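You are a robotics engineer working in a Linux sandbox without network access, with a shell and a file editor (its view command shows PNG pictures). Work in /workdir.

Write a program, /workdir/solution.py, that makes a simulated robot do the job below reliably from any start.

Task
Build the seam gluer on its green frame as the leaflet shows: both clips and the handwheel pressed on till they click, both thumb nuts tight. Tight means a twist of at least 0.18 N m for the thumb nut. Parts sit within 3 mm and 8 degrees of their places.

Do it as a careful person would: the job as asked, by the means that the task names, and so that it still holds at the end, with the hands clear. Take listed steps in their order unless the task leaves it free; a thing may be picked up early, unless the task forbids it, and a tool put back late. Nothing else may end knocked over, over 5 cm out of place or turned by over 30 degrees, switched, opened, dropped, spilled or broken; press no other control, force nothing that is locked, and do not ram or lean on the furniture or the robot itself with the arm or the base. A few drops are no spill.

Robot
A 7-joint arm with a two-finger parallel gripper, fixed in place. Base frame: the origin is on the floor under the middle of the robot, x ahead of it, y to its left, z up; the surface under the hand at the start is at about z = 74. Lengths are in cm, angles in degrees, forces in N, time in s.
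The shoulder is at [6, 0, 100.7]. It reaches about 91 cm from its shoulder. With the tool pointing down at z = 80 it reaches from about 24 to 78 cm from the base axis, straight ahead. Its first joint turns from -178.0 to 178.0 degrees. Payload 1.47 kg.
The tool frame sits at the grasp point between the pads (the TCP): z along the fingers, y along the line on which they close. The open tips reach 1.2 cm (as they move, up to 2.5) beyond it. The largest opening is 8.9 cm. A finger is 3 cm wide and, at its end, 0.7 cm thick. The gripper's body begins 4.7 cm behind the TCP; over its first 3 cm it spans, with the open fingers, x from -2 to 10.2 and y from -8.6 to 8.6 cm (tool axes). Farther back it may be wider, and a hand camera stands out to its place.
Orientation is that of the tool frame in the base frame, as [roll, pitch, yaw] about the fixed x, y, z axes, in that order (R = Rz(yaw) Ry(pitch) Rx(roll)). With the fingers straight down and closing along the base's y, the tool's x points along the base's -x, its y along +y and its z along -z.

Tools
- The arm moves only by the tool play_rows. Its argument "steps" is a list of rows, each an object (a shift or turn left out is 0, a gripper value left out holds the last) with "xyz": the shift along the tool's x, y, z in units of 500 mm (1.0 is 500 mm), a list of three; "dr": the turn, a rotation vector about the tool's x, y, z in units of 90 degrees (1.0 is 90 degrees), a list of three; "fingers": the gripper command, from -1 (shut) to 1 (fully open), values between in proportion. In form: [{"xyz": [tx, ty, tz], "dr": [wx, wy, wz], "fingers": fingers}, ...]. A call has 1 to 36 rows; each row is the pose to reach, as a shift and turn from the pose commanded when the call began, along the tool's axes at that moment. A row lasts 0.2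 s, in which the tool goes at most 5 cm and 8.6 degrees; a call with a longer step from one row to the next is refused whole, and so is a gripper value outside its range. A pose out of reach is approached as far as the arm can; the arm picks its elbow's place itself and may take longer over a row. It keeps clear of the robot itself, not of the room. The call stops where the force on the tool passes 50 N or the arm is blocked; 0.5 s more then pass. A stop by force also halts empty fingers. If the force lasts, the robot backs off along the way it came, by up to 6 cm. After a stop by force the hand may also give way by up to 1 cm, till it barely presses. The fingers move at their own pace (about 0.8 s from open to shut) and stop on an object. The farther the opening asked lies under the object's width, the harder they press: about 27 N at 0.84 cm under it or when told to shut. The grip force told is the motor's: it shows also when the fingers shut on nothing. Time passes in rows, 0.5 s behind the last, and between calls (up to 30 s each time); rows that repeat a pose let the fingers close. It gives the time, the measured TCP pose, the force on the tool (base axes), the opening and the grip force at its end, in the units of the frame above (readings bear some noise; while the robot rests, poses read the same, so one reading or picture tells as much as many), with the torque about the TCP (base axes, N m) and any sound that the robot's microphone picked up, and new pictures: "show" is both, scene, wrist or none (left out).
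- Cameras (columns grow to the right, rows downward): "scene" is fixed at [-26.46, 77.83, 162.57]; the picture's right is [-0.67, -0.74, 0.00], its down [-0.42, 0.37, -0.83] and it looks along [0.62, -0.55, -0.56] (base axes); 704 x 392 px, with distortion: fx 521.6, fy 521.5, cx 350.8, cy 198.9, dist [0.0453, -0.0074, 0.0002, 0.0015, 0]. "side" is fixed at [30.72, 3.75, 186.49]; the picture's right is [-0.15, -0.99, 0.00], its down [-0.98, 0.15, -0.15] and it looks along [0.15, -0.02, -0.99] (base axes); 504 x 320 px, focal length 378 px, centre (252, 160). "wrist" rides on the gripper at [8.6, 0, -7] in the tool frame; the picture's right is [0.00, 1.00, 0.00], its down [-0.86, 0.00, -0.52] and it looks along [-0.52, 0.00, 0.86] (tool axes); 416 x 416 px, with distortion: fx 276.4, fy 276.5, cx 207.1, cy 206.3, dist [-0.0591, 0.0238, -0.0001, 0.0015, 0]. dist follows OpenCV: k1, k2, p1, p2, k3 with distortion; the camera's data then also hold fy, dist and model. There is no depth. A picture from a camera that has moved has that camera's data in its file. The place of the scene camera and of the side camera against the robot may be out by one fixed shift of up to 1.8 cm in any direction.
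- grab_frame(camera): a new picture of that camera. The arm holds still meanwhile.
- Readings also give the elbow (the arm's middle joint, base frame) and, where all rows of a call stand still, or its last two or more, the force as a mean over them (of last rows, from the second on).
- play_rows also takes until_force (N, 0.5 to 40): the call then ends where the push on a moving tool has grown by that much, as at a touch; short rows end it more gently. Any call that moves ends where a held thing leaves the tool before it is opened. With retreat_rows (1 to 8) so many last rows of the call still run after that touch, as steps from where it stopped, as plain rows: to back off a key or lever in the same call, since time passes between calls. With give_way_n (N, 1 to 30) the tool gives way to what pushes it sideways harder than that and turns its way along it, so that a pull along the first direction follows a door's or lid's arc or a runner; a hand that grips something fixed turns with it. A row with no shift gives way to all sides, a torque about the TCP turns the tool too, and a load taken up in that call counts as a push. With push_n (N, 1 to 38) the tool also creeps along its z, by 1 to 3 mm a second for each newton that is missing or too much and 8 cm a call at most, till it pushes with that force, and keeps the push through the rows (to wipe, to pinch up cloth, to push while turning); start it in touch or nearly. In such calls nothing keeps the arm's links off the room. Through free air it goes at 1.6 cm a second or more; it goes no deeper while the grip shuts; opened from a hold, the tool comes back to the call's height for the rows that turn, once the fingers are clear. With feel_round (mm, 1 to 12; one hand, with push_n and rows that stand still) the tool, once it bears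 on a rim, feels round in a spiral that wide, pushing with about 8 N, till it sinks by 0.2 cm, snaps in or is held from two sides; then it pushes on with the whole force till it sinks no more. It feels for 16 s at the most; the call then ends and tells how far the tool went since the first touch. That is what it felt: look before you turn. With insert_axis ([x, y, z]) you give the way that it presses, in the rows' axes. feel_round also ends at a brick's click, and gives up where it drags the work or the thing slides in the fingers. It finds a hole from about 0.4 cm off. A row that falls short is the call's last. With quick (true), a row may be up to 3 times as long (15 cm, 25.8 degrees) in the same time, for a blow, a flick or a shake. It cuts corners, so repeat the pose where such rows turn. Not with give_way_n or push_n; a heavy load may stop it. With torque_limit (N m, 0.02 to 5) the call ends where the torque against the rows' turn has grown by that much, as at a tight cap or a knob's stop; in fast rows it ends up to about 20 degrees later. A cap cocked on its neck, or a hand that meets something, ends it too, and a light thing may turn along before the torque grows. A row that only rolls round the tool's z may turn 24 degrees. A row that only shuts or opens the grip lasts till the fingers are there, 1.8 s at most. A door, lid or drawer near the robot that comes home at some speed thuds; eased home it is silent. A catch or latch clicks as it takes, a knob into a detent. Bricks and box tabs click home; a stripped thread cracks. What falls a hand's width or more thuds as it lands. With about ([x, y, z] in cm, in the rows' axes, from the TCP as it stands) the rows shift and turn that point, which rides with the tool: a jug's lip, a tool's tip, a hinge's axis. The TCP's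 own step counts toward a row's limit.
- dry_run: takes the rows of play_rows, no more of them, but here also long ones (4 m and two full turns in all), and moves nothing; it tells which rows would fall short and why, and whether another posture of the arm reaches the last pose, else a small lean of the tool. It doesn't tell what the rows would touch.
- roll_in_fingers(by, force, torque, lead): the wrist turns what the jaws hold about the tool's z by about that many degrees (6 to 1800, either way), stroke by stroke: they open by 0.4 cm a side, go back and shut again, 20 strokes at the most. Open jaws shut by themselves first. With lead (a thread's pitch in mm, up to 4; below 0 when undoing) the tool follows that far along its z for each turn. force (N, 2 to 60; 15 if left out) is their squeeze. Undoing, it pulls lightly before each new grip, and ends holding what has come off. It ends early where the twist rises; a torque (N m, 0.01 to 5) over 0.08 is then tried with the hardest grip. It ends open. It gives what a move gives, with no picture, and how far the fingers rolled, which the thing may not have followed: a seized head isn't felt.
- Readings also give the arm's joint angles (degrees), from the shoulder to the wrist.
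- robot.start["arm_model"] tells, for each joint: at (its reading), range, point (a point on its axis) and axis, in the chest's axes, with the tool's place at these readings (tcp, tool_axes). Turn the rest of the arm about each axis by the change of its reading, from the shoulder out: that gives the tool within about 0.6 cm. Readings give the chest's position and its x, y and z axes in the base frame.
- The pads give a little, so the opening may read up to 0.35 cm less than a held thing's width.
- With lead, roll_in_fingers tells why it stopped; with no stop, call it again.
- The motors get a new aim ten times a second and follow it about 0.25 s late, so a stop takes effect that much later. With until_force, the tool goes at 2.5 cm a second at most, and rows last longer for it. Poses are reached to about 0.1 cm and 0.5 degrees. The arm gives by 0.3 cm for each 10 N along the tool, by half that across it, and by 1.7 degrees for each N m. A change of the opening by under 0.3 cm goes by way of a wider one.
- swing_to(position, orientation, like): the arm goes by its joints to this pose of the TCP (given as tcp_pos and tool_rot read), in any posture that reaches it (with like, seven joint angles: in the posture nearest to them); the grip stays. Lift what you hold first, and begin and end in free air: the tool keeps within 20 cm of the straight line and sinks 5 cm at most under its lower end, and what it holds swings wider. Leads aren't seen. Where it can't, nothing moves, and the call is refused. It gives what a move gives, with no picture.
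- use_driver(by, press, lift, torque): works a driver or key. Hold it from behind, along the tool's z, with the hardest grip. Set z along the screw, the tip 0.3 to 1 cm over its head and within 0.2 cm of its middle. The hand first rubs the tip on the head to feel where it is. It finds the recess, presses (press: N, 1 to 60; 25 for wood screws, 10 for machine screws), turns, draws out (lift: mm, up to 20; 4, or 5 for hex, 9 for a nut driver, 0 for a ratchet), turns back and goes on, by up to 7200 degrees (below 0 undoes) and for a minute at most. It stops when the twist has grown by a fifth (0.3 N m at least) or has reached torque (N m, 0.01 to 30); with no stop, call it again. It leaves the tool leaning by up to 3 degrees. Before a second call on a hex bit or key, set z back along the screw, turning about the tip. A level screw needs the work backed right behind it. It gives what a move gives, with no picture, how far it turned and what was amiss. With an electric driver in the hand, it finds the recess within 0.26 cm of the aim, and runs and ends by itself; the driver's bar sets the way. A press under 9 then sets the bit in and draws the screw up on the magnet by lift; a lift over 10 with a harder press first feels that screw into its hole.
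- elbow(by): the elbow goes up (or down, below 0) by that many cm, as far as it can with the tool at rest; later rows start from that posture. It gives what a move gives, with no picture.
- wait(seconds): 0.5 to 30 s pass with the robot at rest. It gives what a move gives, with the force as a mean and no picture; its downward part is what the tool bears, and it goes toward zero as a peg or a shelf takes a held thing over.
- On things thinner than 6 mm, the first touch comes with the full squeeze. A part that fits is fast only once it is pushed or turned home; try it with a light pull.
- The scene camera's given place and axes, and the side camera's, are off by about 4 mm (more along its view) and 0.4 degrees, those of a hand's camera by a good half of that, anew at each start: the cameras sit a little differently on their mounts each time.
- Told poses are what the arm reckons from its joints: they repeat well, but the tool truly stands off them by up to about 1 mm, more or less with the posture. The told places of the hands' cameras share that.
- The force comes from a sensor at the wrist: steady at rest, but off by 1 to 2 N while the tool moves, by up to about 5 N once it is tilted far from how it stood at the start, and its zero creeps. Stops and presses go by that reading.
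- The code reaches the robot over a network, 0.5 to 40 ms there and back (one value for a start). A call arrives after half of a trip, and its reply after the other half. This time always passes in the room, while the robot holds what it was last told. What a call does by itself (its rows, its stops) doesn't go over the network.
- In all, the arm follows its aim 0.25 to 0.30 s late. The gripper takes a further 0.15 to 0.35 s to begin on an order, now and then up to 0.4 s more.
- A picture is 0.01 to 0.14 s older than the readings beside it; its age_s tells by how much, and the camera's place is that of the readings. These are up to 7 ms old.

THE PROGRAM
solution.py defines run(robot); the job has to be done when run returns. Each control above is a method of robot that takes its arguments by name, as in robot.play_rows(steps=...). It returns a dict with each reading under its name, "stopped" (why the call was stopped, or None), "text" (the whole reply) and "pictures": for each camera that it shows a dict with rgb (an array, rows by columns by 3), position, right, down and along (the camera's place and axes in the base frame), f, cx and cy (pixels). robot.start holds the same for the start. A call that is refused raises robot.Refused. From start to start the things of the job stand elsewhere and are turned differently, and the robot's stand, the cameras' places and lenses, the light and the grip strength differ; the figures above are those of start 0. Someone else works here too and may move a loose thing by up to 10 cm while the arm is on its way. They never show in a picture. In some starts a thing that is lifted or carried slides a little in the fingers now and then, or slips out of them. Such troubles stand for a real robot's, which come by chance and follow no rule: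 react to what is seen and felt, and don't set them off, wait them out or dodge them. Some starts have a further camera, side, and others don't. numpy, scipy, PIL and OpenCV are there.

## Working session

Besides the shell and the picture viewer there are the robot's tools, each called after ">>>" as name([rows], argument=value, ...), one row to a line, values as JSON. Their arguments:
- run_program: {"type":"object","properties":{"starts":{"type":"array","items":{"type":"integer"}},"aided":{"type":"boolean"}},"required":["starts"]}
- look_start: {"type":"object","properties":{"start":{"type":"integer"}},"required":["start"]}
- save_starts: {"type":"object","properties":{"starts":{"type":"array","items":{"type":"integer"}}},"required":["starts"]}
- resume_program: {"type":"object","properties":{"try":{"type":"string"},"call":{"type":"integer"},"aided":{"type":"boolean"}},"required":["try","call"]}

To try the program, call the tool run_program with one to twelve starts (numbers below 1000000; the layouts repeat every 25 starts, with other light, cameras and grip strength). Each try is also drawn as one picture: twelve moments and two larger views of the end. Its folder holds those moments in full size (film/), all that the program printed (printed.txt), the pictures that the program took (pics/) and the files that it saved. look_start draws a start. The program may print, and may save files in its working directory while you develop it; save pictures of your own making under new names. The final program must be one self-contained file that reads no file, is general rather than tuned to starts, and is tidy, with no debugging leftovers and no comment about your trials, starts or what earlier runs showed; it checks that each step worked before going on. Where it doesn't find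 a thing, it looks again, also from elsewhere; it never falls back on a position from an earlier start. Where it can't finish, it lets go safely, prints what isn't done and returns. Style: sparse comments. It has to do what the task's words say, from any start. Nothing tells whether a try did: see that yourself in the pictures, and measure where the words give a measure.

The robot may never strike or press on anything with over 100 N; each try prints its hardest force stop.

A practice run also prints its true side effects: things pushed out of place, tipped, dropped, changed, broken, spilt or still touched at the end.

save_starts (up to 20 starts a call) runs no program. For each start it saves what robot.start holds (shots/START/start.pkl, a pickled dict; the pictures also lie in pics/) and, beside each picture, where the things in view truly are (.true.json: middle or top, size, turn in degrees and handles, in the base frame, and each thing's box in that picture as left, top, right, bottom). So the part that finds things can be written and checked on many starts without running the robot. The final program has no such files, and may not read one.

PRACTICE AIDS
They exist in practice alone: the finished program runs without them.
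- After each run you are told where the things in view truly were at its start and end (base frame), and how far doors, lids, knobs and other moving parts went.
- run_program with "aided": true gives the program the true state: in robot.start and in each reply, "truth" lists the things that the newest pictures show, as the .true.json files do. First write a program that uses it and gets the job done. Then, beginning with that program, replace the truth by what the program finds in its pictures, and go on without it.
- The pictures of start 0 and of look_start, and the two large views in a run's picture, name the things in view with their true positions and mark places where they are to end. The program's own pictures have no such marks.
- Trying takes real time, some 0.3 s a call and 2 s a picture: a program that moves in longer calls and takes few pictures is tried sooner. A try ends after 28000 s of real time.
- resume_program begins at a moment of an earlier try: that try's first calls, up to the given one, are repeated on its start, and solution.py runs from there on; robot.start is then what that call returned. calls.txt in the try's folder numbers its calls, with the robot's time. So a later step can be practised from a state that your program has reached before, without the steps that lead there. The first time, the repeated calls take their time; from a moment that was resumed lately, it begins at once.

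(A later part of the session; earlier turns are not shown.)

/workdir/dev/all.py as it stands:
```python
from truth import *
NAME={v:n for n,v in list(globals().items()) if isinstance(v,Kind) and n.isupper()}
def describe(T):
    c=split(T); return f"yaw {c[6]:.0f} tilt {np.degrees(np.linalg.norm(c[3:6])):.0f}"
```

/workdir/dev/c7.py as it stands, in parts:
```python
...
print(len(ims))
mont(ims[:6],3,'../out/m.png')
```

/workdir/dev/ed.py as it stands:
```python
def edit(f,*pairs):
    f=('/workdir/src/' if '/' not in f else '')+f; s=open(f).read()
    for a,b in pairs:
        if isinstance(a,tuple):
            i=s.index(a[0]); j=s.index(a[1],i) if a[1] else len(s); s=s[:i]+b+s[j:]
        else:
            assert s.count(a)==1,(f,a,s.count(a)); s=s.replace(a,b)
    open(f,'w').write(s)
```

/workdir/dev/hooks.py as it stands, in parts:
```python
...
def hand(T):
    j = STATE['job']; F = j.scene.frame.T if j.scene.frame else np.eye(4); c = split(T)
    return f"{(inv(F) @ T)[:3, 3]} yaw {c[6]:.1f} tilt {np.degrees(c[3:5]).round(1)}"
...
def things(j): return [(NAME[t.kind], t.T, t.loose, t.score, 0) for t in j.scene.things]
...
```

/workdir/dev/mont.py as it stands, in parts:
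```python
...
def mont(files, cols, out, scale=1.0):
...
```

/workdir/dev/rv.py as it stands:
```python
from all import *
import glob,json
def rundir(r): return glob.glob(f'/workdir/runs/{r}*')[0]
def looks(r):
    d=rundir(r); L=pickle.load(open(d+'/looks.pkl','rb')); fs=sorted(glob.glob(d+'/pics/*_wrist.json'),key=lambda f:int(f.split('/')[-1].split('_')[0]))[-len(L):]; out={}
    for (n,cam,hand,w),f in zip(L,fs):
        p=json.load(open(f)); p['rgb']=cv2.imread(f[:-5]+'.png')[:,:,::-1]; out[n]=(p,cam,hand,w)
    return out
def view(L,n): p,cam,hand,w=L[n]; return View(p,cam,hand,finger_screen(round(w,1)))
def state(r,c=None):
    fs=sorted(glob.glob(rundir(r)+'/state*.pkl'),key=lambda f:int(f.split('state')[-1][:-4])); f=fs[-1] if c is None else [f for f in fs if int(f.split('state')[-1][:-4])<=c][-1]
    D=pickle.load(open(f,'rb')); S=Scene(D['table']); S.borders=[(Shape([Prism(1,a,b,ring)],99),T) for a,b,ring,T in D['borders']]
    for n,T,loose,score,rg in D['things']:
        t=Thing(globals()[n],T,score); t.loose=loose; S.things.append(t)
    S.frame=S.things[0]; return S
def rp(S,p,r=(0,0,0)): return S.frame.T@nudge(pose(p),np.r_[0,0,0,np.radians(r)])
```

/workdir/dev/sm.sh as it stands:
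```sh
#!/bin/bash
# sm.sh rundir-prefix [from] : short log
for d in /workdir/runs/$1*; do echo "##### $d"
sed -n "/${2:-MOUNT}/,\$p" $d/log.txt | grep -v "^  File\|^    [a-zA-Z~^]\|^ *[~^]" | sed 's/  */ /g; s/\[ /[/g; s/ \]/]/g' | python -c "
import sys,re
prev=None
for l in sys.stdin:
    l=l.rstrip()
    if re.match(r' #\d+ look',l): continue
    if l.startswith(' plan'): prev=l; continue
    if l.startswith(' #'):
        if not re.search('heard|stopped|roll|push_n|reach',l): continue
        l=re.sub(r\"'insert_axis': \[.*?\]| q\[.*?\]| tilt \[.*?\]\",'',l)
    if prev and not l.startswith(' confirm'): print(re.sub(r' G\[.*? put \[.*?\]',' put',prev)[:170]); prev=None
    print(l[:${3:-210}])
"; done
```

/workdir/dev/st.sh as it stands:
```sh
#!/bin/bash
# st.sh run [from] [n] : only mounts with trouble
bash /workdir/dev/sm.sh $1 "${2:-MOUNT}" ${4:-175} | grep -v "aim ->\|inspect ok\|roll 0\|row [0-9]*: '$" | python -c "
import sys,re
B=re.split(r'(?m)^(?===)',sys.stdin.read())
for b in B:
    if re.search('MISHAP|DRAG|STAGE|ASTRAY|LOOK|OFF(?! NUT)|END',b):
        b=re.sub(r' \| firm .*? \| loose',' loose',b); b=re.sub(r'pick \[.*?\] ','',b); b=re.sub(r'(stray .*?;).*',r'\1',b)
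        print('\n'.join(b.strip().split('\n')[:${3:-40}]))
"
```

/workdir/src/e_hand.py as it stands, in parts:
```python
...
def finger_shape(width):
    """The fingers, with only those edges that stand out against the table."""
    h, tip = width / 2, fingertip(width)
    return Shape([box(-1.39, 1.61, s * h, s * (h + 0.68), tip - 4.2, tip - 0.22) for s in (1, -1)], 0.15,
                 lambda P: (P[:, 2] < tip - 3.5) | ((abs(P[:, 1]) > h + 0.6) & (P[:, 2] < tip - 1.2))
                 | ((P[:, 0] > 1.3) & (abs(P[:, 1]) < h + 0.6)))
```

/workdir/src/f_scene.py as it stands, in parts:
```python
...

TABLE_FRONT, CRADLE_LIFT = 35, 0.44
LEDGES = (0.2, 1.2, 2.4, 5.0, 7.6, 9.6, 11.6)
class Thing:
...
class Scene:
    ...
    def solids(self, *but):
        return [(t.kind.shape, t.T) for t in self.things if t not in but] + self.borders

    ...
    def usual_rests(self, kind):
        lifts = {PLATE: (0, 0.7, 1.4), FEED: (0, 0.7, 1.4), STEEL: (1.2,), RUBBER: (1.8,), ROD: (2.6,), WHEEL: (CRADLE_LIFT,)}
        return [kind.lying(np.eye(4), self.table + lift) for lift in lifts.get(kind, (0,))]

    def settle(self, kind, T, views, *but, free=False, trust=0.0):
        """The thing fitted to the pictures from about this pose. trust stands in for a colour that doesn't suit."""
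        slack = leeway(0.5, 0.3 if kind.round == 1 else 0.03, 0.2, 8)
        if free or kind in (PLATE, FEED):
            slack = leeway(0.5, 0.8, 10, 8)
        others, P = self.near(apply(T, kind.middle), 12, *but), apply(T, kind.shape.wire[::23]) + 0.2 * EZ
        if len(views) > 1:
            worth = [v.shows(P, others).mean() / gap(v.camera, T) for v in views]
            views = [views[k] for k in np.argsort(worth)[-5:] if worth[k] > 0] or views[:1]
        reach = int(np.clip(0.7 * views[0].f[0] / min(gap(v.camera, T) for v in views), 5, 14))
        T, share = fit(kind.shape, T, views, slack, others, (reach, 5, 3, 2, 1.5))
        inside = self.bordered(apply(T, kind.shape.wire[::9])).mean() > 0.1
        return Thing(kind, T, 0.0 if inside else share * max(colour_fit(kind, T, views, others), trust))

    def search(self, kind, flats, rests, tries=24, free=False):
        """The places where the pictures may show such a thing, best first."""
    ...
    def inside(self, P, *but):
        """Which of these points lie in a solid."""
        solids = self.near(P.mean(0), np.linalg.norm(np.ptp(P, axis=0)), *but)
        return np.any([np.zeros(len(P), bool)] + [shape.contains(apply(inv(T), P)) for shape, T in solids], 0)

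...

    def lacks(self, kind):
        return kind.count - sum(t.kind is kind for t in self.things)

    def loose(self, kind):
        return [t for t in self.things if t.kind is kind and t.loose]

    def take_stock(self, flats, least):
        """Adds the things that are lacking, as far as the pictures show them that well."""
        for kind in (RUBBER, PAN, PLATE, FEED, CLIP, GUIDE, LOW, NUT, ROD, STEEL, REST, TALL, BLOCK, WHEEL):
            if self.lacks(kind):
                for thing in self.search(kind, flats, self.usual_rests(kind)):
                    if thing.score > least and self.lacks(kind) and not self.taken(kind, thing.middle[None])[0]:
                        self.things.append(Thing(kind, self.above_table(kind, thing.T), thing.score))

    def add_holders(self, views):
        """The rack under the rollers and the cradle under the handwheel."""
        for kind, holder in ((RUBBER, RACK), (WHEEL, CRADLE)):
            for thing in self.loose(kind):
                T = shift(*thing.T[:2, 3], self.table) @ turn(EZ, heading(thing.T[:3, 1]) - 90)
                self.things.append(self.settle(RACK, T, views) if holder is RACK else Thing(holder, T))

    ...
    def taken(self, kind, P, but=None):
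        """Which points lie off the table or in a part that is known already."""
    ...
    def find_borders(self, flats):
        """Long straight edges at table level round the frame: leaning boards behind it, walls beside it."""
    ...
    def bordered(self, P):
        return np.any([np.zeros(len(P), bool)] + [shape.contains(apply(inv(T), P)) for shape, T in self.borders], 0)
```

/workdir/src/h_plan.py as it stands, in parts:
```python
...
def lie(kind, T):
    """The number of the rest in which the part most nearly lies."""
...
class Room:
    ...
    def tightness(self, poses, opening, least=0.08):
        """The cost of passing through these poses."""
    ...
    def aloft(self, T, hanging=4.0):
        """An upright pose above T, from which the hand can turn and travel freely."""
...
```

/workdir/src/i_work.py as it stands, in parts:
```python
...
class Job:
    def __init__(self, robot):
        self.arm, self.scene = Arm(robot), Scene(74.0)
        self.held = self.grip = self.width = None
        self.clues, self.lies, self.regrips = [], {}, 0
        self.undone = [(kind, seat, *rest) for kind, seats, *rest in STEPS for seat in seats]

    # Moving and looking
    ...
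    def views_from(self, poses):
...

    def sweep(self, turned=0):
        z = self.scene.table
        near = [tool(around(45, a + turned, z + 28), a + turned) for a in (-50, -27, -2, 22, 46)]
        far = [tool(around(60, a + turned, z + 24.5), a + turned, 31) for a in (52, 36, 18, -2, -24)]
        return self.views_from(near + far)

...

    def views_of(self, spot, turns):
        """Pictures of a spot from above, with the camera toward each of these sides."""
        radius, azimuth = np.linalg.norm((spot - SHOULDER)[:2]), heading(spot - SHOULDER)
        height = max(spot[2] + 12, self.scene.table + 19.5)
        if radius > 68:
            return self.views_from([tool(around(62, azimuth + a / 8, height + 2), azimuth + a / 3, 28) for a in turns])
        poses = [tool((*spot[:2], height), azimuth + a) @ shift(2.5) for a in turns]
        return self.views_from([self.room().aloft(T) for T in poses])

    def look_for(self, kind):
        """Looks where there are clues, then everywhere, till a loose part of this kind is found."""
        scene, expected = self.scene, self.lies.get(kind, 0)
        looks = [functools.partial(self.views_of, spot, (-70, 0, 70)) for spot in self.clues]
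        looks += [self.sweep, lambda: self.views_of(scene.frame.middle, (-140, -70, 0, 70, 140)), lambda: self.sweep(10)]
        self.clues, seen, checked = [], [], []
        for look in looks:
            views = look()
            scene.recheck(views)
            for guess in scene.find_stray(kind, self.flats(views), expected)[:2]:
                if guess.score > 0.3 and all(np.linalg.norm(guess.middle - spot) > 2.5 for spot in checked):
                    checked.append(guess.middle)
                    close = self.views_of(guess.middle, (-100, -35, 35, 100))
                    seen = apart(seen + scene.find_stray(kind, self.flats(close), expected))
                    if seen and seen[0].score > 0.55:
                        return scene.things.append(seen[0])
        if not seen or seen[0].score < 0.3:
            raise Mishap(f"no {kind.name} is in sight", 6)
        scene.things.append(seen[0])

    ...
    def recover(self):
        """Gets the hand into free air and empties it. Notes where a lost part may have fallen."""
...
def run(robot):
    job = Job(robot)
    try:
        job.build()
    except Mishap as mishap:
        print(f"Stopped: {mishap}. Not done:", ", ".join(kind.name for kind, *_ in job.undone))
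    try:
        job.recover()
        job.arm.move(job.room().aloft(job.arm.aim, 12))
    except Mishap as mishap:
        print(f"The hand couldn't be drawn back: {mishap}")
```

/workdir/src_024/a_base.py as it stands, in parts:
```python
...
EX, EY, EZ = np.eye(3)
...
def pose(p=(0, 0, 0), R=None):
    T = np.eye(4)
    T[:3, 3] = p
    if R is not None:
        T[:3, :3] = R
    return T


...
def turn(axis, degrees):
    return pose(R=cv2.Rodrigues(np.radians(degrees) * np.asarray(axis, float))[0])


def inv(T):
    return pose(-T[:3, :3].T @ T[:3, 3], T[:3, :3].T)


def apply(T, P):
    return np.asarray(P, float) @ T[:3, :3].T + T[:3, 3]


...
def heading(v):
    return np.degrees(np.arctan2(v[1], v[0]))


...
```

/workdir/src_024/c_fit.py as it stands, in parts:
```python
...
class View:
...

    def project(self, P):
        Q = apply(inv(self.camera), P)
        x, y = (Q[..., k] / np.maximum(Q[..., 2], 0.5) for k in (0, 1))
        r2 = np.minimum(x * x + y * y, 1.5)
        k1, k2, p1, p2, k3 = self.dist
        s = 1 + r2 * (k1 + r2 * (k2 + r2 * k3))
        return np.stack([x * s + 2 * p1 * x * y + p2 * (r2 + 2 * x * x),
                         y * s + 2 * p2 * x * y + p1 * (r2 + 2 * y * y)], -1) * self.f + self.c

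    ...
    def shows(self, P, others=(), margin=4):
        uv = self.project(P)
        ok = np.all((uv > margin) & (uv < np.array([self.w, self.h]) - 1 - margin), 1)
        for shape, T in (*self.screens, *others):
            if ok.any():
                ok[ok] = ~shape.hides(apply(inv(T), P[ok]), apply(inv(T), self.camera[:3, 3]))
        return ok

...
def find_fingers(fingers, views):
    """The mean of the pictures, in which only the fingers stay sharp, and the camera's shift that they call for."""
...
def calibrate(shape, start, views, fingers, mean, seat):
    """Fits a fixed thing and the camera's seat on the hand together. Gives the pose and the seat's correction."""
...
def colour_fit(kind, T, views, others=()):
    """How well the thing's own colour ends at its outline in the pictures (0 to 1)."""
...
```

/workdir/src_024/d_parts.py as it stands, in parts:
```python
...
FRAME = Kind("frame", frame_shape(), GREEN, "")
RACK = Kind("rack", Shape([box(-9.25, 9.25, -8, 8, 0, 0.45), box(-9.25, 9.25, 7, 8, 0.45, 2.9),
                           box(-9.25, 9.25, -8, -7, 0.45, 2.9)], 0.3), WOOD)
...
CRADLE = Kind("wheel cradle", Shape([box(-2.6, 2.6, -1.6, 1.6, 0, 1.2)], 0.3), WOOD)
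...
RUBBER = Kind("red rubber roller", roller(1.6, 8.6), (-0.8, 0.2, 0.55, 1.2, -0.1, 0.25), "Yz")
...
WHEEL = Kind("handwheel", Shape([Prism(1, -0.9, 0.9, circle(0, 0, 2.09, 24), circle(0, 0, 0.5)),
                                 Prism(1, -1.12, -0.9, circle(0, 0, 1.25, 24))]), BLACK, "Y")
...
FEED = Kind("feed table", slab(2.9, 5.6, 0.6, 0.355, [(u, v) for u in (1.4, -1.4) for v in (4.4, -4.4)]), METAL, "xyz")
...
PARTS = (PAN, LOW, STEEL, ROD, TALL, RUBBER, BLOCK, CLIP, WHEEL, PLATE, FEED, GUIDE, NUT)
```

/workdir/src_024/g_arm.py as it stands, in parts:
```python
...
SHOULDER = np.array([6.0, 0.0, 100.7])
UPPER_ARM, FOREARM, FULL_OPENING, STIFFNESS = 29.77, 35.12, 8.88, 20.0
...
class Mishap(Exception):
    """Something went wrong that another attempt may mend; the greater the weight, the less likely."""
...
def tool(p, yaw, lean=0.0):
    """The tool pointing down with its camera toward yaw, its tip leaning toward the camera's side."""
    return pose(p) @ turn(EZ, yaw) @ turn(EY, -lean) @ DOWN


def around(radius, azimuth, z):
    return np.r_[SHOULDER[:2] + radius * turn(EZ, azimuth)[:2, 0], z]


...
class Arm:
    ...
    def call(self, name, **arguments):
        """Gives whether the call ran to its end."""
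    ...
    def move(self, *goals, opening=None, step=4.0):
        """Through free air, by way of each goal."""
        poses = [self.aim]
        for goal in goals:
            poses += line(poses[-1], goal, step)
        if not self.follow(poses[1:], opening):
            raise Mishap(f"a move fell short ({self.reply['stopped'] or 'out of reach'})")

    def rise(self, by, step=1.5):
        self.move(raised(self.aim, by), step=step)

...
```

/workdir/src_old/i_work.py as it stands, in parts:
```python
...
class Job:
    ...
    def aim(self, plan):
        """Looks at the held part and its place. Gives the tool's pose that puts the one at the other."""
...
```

View /workdir/out/m.png

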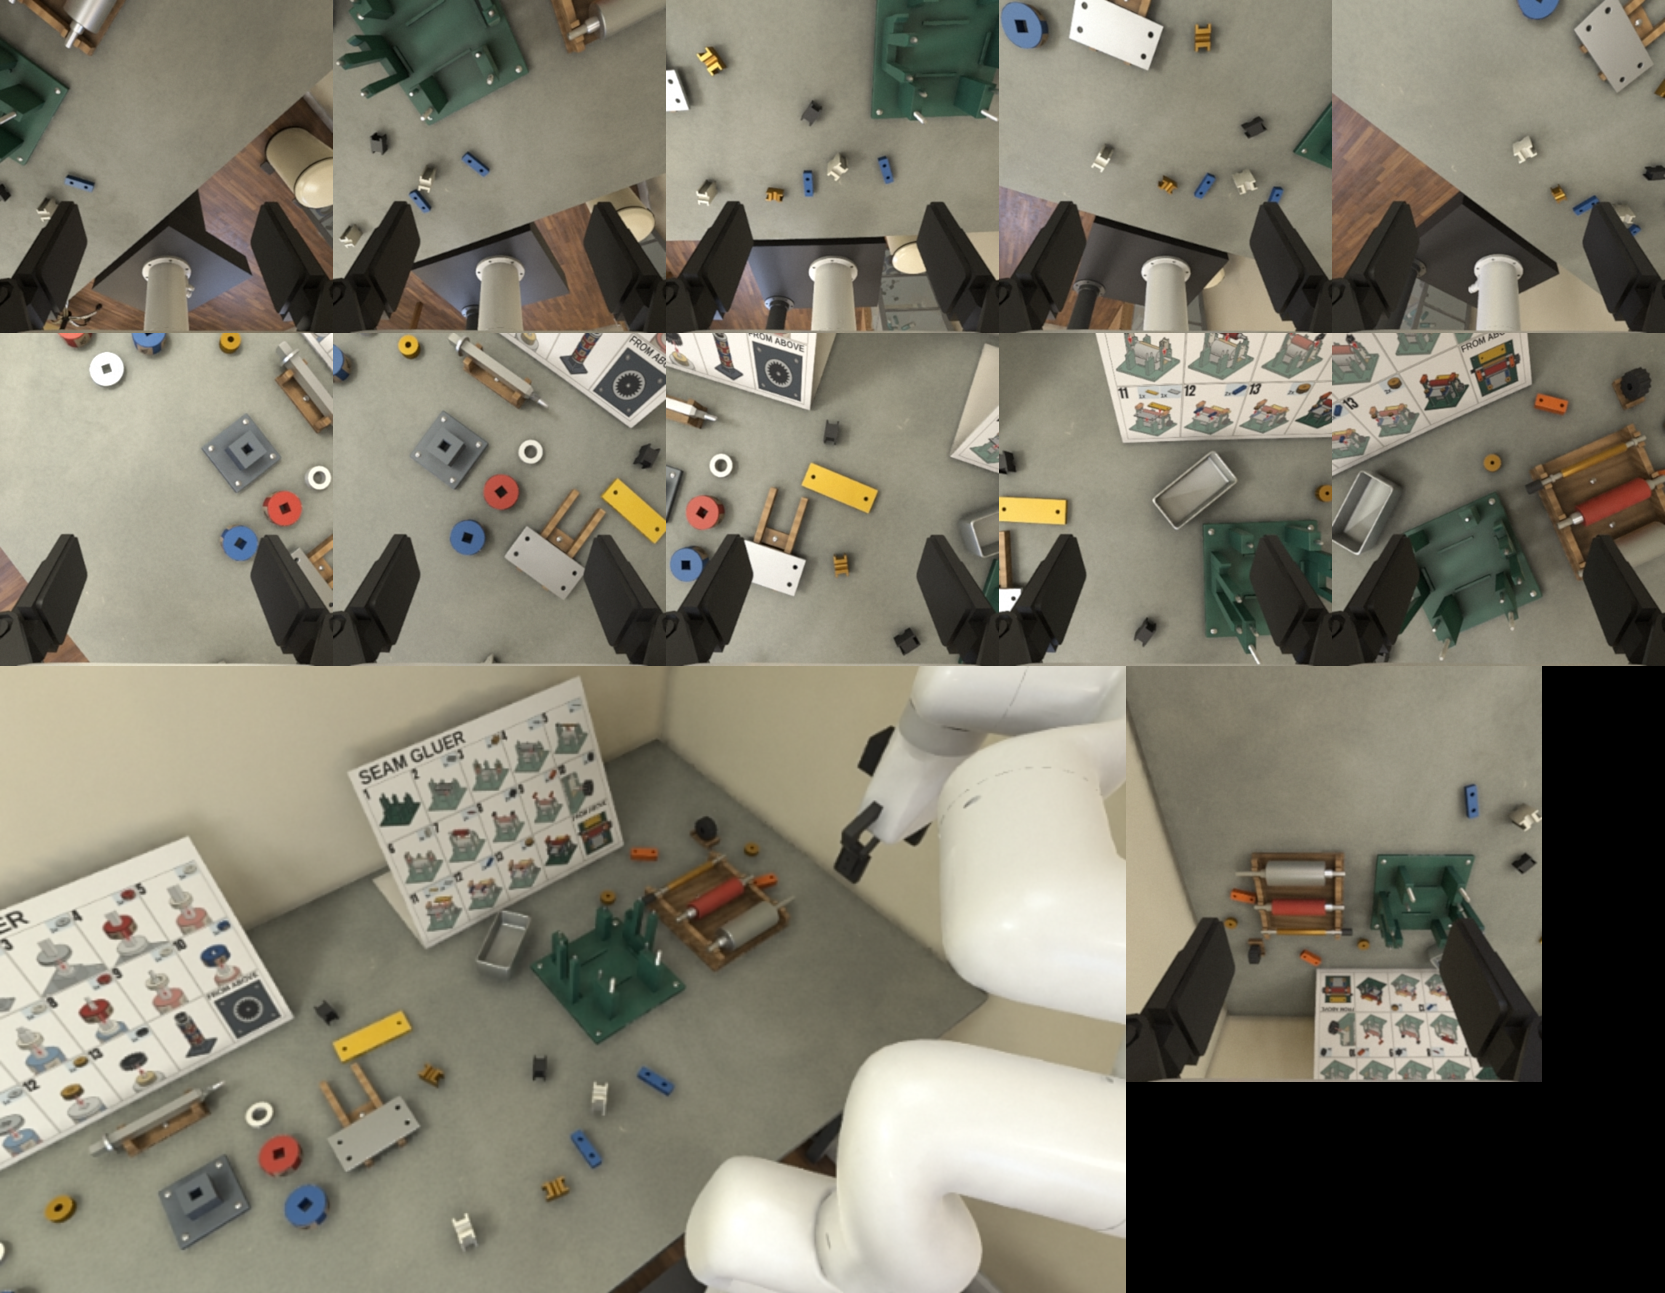

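```bash
cd /workdir/dev; grep -A24 SURVEY ../runs/026_start12/log.txt | grep "SURVEY\|WHEEL\|NUT\|STEEL\|ROD\|RACK\|CLIP" | cut -c1-300; bash st.sh 026_start12 "MOUNT" 22 150 | grep -v "held\|^ plan.*direct"; echo; bash st.sh 026_start15 "MOUNT" 36 170
```

```text
SURVEY frame [ 57.01 -11.76  74.02] corr [ 0.23  0.36 -0.01] [(-2, array([12. , 57.1]), 113.5), (-6, array([13.5, 56.6]), 110.0), (-6, array([13.75, 54.6 ]), 109.5), (-6, array([14. , 52.1]), 109.5), (-5, array([15.25, 48.1 ]), 109.0), (-3, array([17.25, 45.1 ]), 108.5), (0, array([ 20.25, -21.4 ]),
     CLIP [ 70.72 -38.82  74.72] 0.88
     CLIP [ 40.21 -22.23  74.73] 0.85
     NUT [ 69.95 -20.97  74.8 ] 0.81
     ROD [ 63.45 -34.26  77.41] 0.61
     WHEEL [58.83 50.23 76.24] 0.43
     RACK [ 56.75 -35.38  75.47] 0.38
== MOUNT STEEL (0, 0, 5.8) after call 78 real 343 robot 213
 LOOK FOR STEEL
 stray [-0.34 1.09 5.21] r[5.4 0. -1.9] 0.34 ;
 stray [-7.46 -22.97 3.75] r[-0. 0. 0.] 0.61 ;
 confirm 0.64 moved [-0.18 -0.45 -0.54] 0.5
== MOUNT WHEEL (0, -9.9, 5.8) after call 243 real 828 robot 632
 confirm LOST
 MISHAP the handwheel isn't where it was
 LOOK FOR WHEEL
 stray [1.86 62.15 2.1] r[-0. -0. -175.3] 0.42 ;
 stray [5.54 40.16 2.16] r[-4.5 0. 0.2] 0.44 ;
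 stray [5.14 61.89 2.8] r[4. 4. 89.2] 0.43 ;
 stray [14.2 -34.75 2.17] r[-0. 0. -1.5] 0.60 ;
 stray [14.26 -34.52 2.46] r[-0.8 0. 0.4] 0.56 ;
 confirm 0.72 moved [-0.14 -0. -0.36] 1.0
 plan WHEEL at [71.13 -46.39 76.12] cost 1.9 yaw -0.1 tilt [-0.1 -32.] w2.02 put yaw -90.0 tilt [0. 0.] drop 0.0 STAGE
 confirm LOST
 MISHAP the handwheel isn't where it was
 LOOK FOR WHEEL
 stray [-21.75 -14.77 2.1] r[-0.1 0.1 -91.4] 0.77 ;
 stray [-21.77 -14.79 2.11] r[-0.4 0.4 -90.7] 0.77 ;
 confirm 0.63 moved [0.01 0.05 -0.01] 0.6
== MOUNT PLATE (6.2, 0, 7.0) after call 342 real 1203 robot 902
 confirm 0.87 moved [0.13 -0.1 0.04] 3.6
 MISHAP the grip on the yellow delivery plate failed
 confirm LOST
 MISHAP the yellow delivery plate isn't where it was
 LOOK FOR PLATE
 stray [11.52 41.77 0.1] r[-0.3 2.7 7.2] 0.81 ;
 stray [11.62 41.72 0.1] r[-0.3 -1.9 7.] 0.85 ;
 confirm 0.94 moved [-0.05 0.08 -0.11] 1.9
== MOUNT NUT (-6.92, -4.4, 10.05) after call 432 real 1441 robot 1113
 LOOK FOR NUT
 stray [13.12 -9.04 0.47] r[5.2 -7. 0.] 0.81 ;
 stray [12.9 -9.2 0.05] r[-0.7 0.5 0.] 0.78 ;
 confirm 0.77 moved [-0.08 -0.08 -0.05] 0.9
 #472 t1006 play 5 {'push_n': 10, 'feel_round': 4, } -> [-6.98 -4.36 12.26] yaw 0.8 F[7.5 0. -0.6] w2.52 the tool went since the first touch: [-0.03,
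== MOUNT NUT (-6.92, 4.4, 10.05) after call 485 real 1772 robot 1434
 LOOK FOR NUT
 stray [22.52 -16.44 7.54] r[57.6 56.3 75.4] 0.38 ;
 stray [-3.35 -41.02 0.] r[0. 0. 0.] 0.72 ;
 confirm 0.77 moved [-0.06 0.02 -0.] 0.4
END real 2074s robot 1720 cpu 317

== MOUNT LOW (0, -7.42, 4.0) after call 48 real 221 robot 115
 confirm 0.83 moved [-0.13 0.02 -0.] 0.2
 plan LOW at [72.46 21.85 74.87] cost 3.0 yaw 0.2 tilt [-0. -0.] w1.92 put yaw -0.0 tilt [0. 0.] drop 0.3 direct
 held 0.68 slid [0. 0.06 -0.] 0.3 loose 0.68 [0.04 0.11 -0.04] 0.8
 inspect ASTRAY 0.64 free 0.74 [-0.49 -0.05 0.61] 20.2
== MOUNT LOW (0, 7.42, 4.0) after call 67 real 285 robot 174
 confirm 0.82 moved [-0.03 -0.02 -0.04] 179.6
 plan LOW at [51.89 26.31 74.87] cost 3.0 yaw -22.5 tilt [-0. 0.] w1.92 put yaw -0.0 tilt [0. 0.] drop 0.3 direct
 held 0.75 slid [-0.02 -0. -0.] 0.1 loose 0.75 [-0.02 -0. -0.01] 0.6
 inspect ASTRAY 0.65 free 0.78 [-0.11 0.32 0.95] 11.2
== MOUNT TALL (0, -7.42, 5.83) after call 116 real 434 robot 308
 confirm 0.84 moved [0.02 0.02 -0.01] 0.2
 plan TALL at [72.04 15.04 75.87] cost 0.0 yaw 16.9 tilt [-0. 0.] w1.92 put yaw -0.0 tilt [0. 0.] drop 0.0 direct
 #124 t263 play 12 -> [10.01 8.46 20.3] yaw 10.9 F[1.7 -2. 2.1] w0.00 stopped in row 8: the held thing left the tool; the commanded pose is now the measured one
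 MISHAP a move fell short (stopped in row 8: the held thing left the tool; the commanded pose is now the measured one)
 LOOK FOR TALL
 stray [14.97 16.48 0.12] r[-0.1 -0. 13.3] 0.83 ;
 stray [14.96 16.5 0.02] r[0.2 -0.2 13.7] 0.79 ;
 confirm 0.84 moved [-0.05 -0.03 -0.02] 0.4
 plan TALL at [71.87 14.78 75.87] cost 0.0 yaw 13.4 tilt [-0. 0.] w1.92 put yaw -0.0 tilt [0. 0.] drop 0.0 direct
 held 0.73 slid [-0.01 0.02 -0.] 0.1 loose 0.78 [0.07 0.04 -0.08] 0.8
== MOUNT BLOCK (0, 7.42, 9.67) after call 198 real 677 robot 533
 confirm 0.78 moved [-0.11 -0.06 -0.] 180.0
 plan BLOCK at [78.43 37.37 75.01] cost 5.3 yaw 42.3 tilt [20.2 -22.2] w3.20 put yaw 90.0 tilt [30. -0.] drop 0.0 STAGE
 held 0.69 slid [0. 0.03 0.] 0.1 loose 0.69 [-0.03 0.05 0.03] 0.3
 confirm 0.73 moved [0.05 0.04 0.] 0.4
 plan BLOCK at [48.03 23.31 75.01] cost 0.6 yaw 0.4 tilt [-0. 0.] w1.92 put yaw -0.0 tilt [0. 0.] drop 0.0 direct
 held 0.65 slid [-0.01 0.01 0.] 0.2 loose 0.65 [-0.08 0.02 0.07] 0.4
== MOUNT FEED (-5.52, 0, 7.4) after call 290 real 936 robot 766
 confirm 0.76 moved [0.01 -0.02 0.03] 0.8
 plan FEED at [53.25 41.29 75.67] cost 8.1 yaw 89.9 tilt [0. -0.] w5.80 put yaw 90.0 tilt [0. 0.] drop 2.3 direct
 #299 t612 play 16 -> [-5.47 -0.12 19.] yaw 89.7 F[-0.5 -0.6 -0.5] w2.32 stopped in row 16: the held thing left the tool; the commanded pose is now the measured one
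 MISHAP a move fell short (stopped in row 16: the held thing left the tool; the commanded pose is now the measured one)
 LOOK FOR FEED
 stray [-4.07 -0.73 9.43] r[5.1 -4.3 -4.7] 0.23 ;
 stray [-12.78 -0.27 0.57] r[-0.1 5.1 -0.7] 0.21 ;
 stray [-1.35 43.04 0.94] r[-1.6 0.5 89.9] 0.37 ;
 stray [-1.35 42.98 0.83] r[-1.3 -1.7 -89.9] 0.45 ;
 stray [-1.28 43.01 0.9] r[-2.3 2.3 89.9] 0.46 ;
 stray [22.58 6.26 8.71] r[0.8 -5. -3.1] 0.50 ;
 stray
 stray [21.28 12.88 9.53] r[2.1 1.6 -61.] 0.38 ;
 stray [22.38 -2.63 8.26] r[4.2 -12.5 0.7] 0.41 ;
 stray [-1.27 43.02 1.02] r[-0.8 -0.4 89.9] 0.50 ;
 confirm 0.46 moved [0.31 -0.03 0.49] 3.0
 plan FEED at [56.01 41.32 75.67] cost 8.1 yaw -0.2 tilt [0. -0.] w5.80 put yaw -90.0 tilt [0. 0.] drop 2.3 direct
 MISHAP the grip on the feed table failed
 confirm 0.47 moved [-0.49 -0.01 0.] 0.1
 confirm 0.45 moved [0.57 -0.01 -0.] 0.1
 confirm 0.47 moved [-0.55 0.02 0.] 0.1
 confirm 0.45 moved [0.58 -0.01 -0.] 0.1
 plan FEED at [56.11 41.31 75.67] cost 2.4 yaw 179.8 tilt [0. 0.] w5.80 put yaw 0.0 tilt [0. -0.] drop 0.0 STAGE
 MISHAP the grip on the feed table failed
 confirm 0.45 moved [-0.04 0.02 0.] 0.1
 plan FEED at [56.08 41.33 75.67] cost 2.8 yaw -0.1 tilt [-0. -0.] w5.80 put yaw -0.0 tilt [0. -0.] drop 0.0 STAGE
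 MISHAP the grip on the feed table failed
 confirm 0.47 moved [0.13 -0.03 0.] 0.0
 plan FEED at [56.21 41.3 75.67] cost 2.8 yaw -0.1 tilt [-0. 0.] w5.80 put yaw -0.0 tilt [0. -0.] drop 0.0 STAGE
 DRAG FEED
 rescue [-1.49 42.98 4.38] yaw 0.0 tilt [0. -48.] open 6.6 by None
 LOOK FOR FEED
 stray [2.43 42.15 0.71] r[2.5 2.9 -89.9] 0.34 ;
 stray [-1.31 43.01 0.92] r[-1.8 1.4 90.] 0.46 ;
 stray [-1.34 43.03 0.96] r[-1. -2.2 -89.9] 0.45 ;
```

```bash
cd /workdir/dev; export OMP_NUM_THREADS=1; python - <<'E'
from rv import *
L=looks('026_start15'); ks=list(L); print(ks[-8:])
import re
log=open(rundir('026_start15')+'/log.txt').read()
i=log.index('MOUNT FEED'); ns=[int(n) for n in re.findall(r'#(\d+) look',log[i:])]; print(ns[:30])
ims=[L[n][0]['rgb'][:,:,::-1] for n in ns[-4:]]+[L[n][0]['rgb'][:,:,::-1] for n in ns[1:5]]
mont(ims,4,'../out/m.png',1.0)
E
```

```text
[814, 816, 818, 820, 822, 824, 826, 828]
[293, 302, 304, 306, 308, 310, 312, 314, 316, 318, 320, 322, 324, 326, 328, 330, 332, 334, 336, 338, 340, 342, 344, 346, 348, 350, 352, 354, 356, 358]
```

View /workdir/out/m.png

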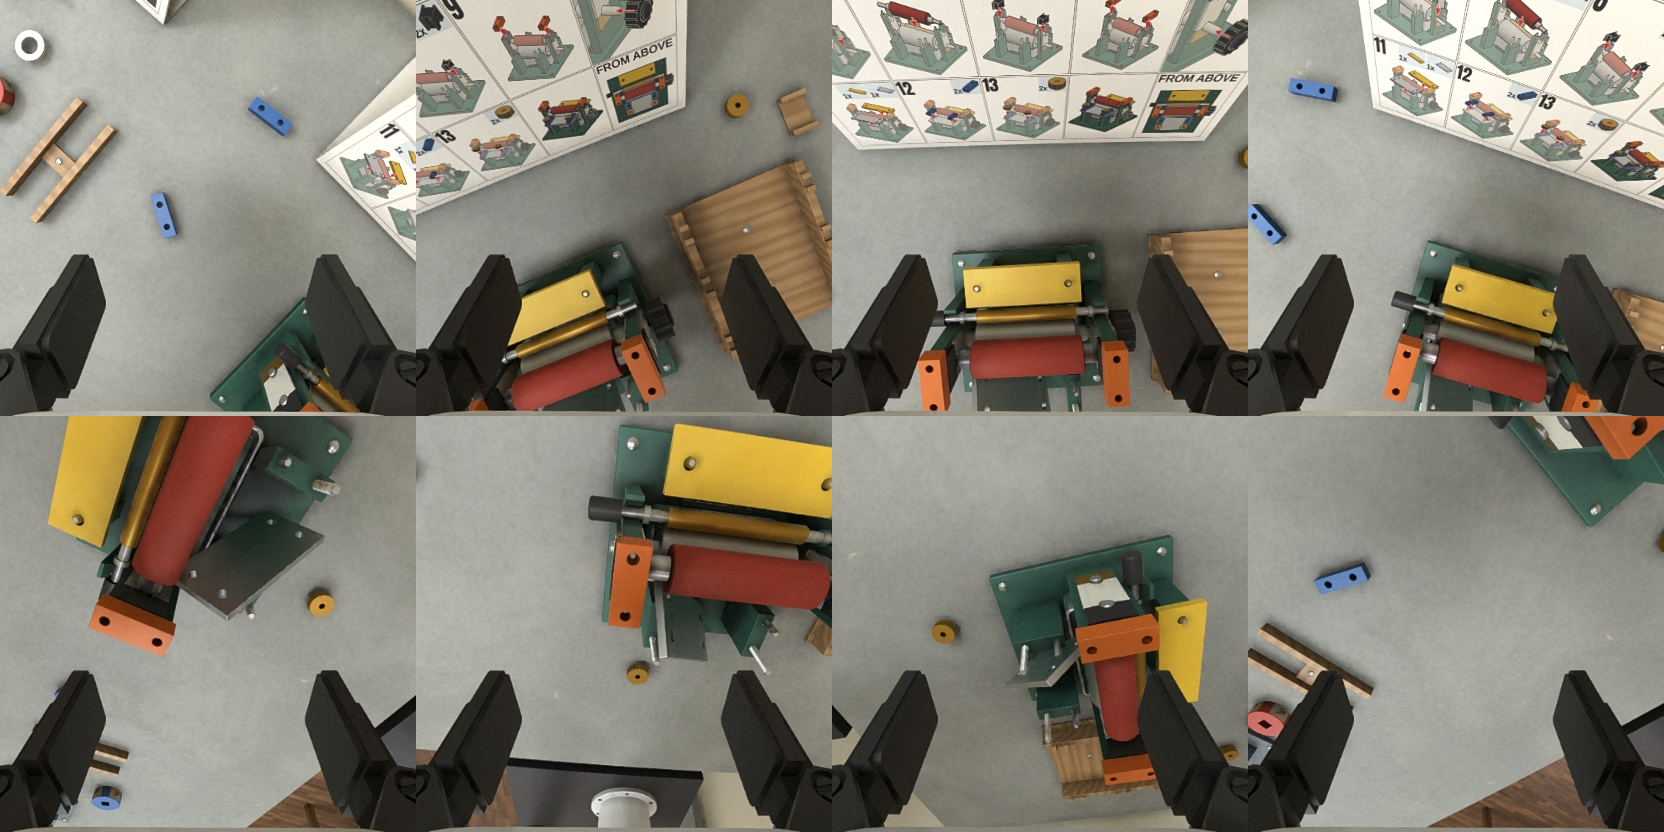

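```bash
cd /workdir/dev; export OMP_NUM_THREADS=1; python - <<'E'
from ed import edit
edit('c_fit.py',("    def project(self, P):\n",'''    def moved(self, hand):
        """The camera as it would stand with the hand at that pose."""
        view = copy.copy(self)
        view.camera, view.screens = hand @ inv(self.hand) @ self.camera, [(shape, hand) for shape, _ in self.screens]
        return view

    def project(self, P):
'''))
edit('f_scene.py',("TABLE_FRONT, CRADLE_LIFT = 35, 0.44","TABLE_FRONT, KIT_REACH, CRADLE_LIFT = 35, 48, 0.44"),
("""        inside = self.bordered(apply(T, kind.shape.wire[::9])).mean() > 0.1
        return Thing(kind, T, 0.0 if inside else share * max(colour_fit(kind, T, views, others), trust))
""",'''        return Thing(kind, T, share * max(colour_fit(kind, T, views, others), trust) * self.belongs(kind, T))

    def belongs(self, kind, T):
        """1 on the kit's patch of the table, less beyond it among other people's things, 0 in a board or wall."""
        if self.bordered(apply(T, kind.shape.wire[::9])).mean() > 0.1:
            return 0.0
        return np.clip(1 - (abs((inv(self.frame.T) @ T)[1, 3]) - KIT_REACH) / 25, 0, 1) if self.frame else 1.0
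'''),
("    def lacks(self, kind):",'''    def patch(self):
        """Points just over the table, wherever a part of the kit may lie."""
        P = apply(self.frame.T, np.mgrid[3 - TABLE_FRONT:TABLE_FRONT:3, 3 - KIT_REACH:KIT_REACH + 1:3, 1:2].reshape(3, -1).T)
        return P[~self.bordered(P + 1.5 * EX) & ~self.inside(P)]

    def shown_well(self, P, view):
        ok = np.linalg.norm(P - view.camera[:3, 3], axis=1) < 48
        ok[ok] = view.shows(P[ok], self.solids(), margin=28)
        return ok

    def lacks(self, kind):'''),
("""        for kind, holder in ((RUBBER, RACK), (WHEEL, CRADLE)):
            for thing in self.loose(kind):""","""        for kind, holder in ((RUBBER, RACK), (WHEEL, CRADLE)):
            for thing in self.loose(kind)[:self.lacks(holder)]:"""))
edit('i_work.py',
("        self.clues, self.lies, self.regrips = [], {}, 0\n","        self.clues, self.lies, self.regrips = [], {}, 0\n        self.dice = np.random.default_rng(0)\n"),
(("    def sweep(self","    def views_of("),'''    def sweep(self, turned):
        z = self.scene.table
        near = [tool(around(45, a + turned, z + 28), a + turned) for a in (-50, -27, -2, 22, 46)]
        far = [tool(around(60, a + turned, z + 24.5), a + turned, 31) for a in (52, 36, 18, -2, -24)]
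        return self.views_from(near + far)

    def comb(self, views=()):
        """Pictures that, with these, show each spot of the kit's patch twice."""
        scene, room, P = self.scene, self.room(), self.scene.patch()
        poses = [tool(around(r, a, scene.table + z), a + side, lean)
                 for r, a, z, side, lean in self.dice.uniform((34, -65, 21, -70, 0), (64, 65, 28, 70, 34), (400, 5))]
        poses = [T for T in poses if -31 < (inv(scene.frame.T) @ T)[1, 3] < 42 and room.tightness([T], FULL_OPENING, 1.5) < np.inf]
        sights = np.array([scene.shown_well(P, scene.first_views[0].moved(T)) for T in poses])
        wanted, chosen = 2 - sum((scene.shown_well(P, view) for view in views), np.zeros(len(P))), []
        while (gain := sights @ np.maximum(wanted, 0) ** 2).max() > 9:
            chosen.append(poses[gain.argmax()])
            wanted -= sights[gain.argmax()]
            sights[gain.argmax()] = False
        return self.views_from(sorted(chosen, key=lambda T: heading(T[:3, 3] - SHOULDER)))

    def find_frame(self):
        """Finds the frame, and by it the camera's exact seat on the hand. Gives the pictures taken."""
        scene, views = self.scene, []
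        self.arm.call("swing_to", position=[50, 0, 108], orientation=[180, 0, 0], like=[0, 0, 0, 97, 0, 88, 0])
        for turned, least in ((0, 0.18), (8, 0.14), (-8, 0.1)):
            views += self.sweep(turned)
            found = scene.search(FRAME, self.flats(views), scene.usual_rests(FRAME), tries=4)
            if found and found[0].score > least:
                break
        else:
            raise Mishap("the frame isn't in sight")
        T = pose(found[0].T[:3, 3]) @ turn(EZ, heading(found[0].T[:3, 0]))
        scene.things = [Thing(FRAME, T)]
        scene.frame = scene.things[0]
        scene.find_borders(self.flats(views))
        views += self.views_from([T @ turn(EZ, yaw) @ tool((out, 0, z), 0, lean) for yaw, lean, out, z in (
            (-90, 0, 9, 20), (-45, 20, 0, 19), (0, 0, 9, 20), (0, 25, -2, 20), (45, -10, 8, 22), (90, 0, 9, 20))])
        showing = [v for v in views if v.shows(apply(T, [FRAME.middle]), margin=30).all()]
        fingers = finger_shape(self.arm.width)
        scene.frame.T, self.arm.correction = calibrate(FRAME.shape, T, showing, fingers, *find_fingers(fingers, views))
        scene.table = scene.frame.T[2, 3]
        for view in views:
            view.camera = view.camera @ self.arm.correction
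        return views

    def survey(self):
        scene = self.scene
        views = scene.first_views = self.find_frame()
        for least in (0.55, 0.5, 0.35):
            if least > 0.35:
                views += self.comb(views)
                flats = self.flats(views)
                scene.find_borders(flats)
            scene.take_stock(flats, least)
            scene.add_holders(views)
            if not any(scene.lacks(kind) for kind in PARTS):
                break
        scene.first_spots = [t.middle for t in scene.things if t.loose]

'''),
("looks += [self.sweep, lambda: self.views_of(scene.frame.middle, (-140, -70, 0, 70, 140)), lambda: self.sweep(10)]",
 "looks += [self.comb, lambda: self.views_of(scene.frame.middle, (-140, -70, 0, 70, 140)), self.comb]"),
("""        job.recover()
        job.arm.move(job.room().aloft(job.arm.aim, 12))
""","""        job.recover()
        job.arm.rise(max(job.scene.table + 27 - job.arm.aim[2, 3], 0))
"""))
E
cat > c10.py <<'E'
from rv import *
import matplotlib; 
E
cat > c10.py <<'E'
from rv import *
for r in sys.argv[1:]:
    L=looks(r); S=state(r,40); V=[view(L,n) for n in list(L) if n<=33]
    for v in V:
        if v is not None and V.index(v)<16: pass
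    full=S.things; S.things=[S.frame]; S.first_views=V
    J=Job.__new__(Job); J.scene=S; J.held=None; J.dice=np.random.default_rng(0); J.views_from=lambda poses:[V[0].moved(T) for T in poses]
    P=S.patch(); t=time.time(); c0=sum(S.shown_well(P,v).astype(int) for v in V); W=J.comb(V); c=sum(S.shown_well(P,v).astype(int) for v in V+W)
    print(r,len(P),'before',np.bincount(c0)[:3],'views',len(W),'after',np.bincount(c)[:3],f'{time.time()-t:.1f}s', apply(inv(S.frame.T),P[c==0])[:,:2].round().astype(int).tolist())
    S.things=full; P=S.patch(); t=time.time(); W2=J.comb(V+W); c=sum(S.shown_well(P,v).astype(int) for v in V+W+W2); print('   second',len(W2),np.bincount(c)[:3],f'{time.time()-t:.1f}s')
    W=J.comb(); c=sum(S.shown_well(P,v).astype(int) for v in W); print('   fresh',len(W),np.bincount(c)[:3])
E
python c10.py 026_start13 024_start9 023_start7
```

```text
026_start13 638 before [128  73 153] views 6 after [ 27  31 128] 0.4s [[22, -45], [22, -42], [22, -39], [25, -45], [25, -42], [25, -39], [28, -45], [28, -42], [28, -39], [28, -36], [28, -33], [31, -45], [31, -42], [31, -39], [31, -36], [31, -33], [31, -30], [31, -27], [31, -24], [34, -45], [34, -42], [34, -39], [34, -36], [34, -33], [34, -30], [34, -27], [34, -24]]
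   second 3 [ 30  29 110] 0.8s
   fresh 12 [ 47  28 133]
024_start9 658 before [ 53  98 222] views 6 after [17 29 54] 0.3s [[28, 45], [28, 48], [31, -45], [31, -42], [31, -36], [31, 42], [31, 45], [31, 48], [34, -45], [34, -42], [34, -39], [34, -36], [34, -33], [34, 39], [34, 42], [34, 45], [34, 48]]
   second 1 [20 25 60] 0.7s
   fresh 12 [ 23  29 118]
023_start7 644 before [ 92  99 134] views 5 after [34 27 54] 0.3s [[22, -45], [22, -42], [22, -39], [25, -45], [25, -42], [25, -39], [25, -36], [28, -45], [28, -42], [28, -39], [28, -36], [28, -33], [28, -30], [28, -27], [31, -45], [31, -42], [31, -39], [31, -36], [31, -33], [31, -30], [31, -27], [34, -45], [34, -42], [34, -39], [34, -36], [34, -33], [34, -30], [34, -27], [34, 24], [34, 30], [34, 33], [34, 36], [34, 39], [34, 42]]
   second 3 [39 26 56] 0.8s
   fresh 13 [ 55  24 103]
```

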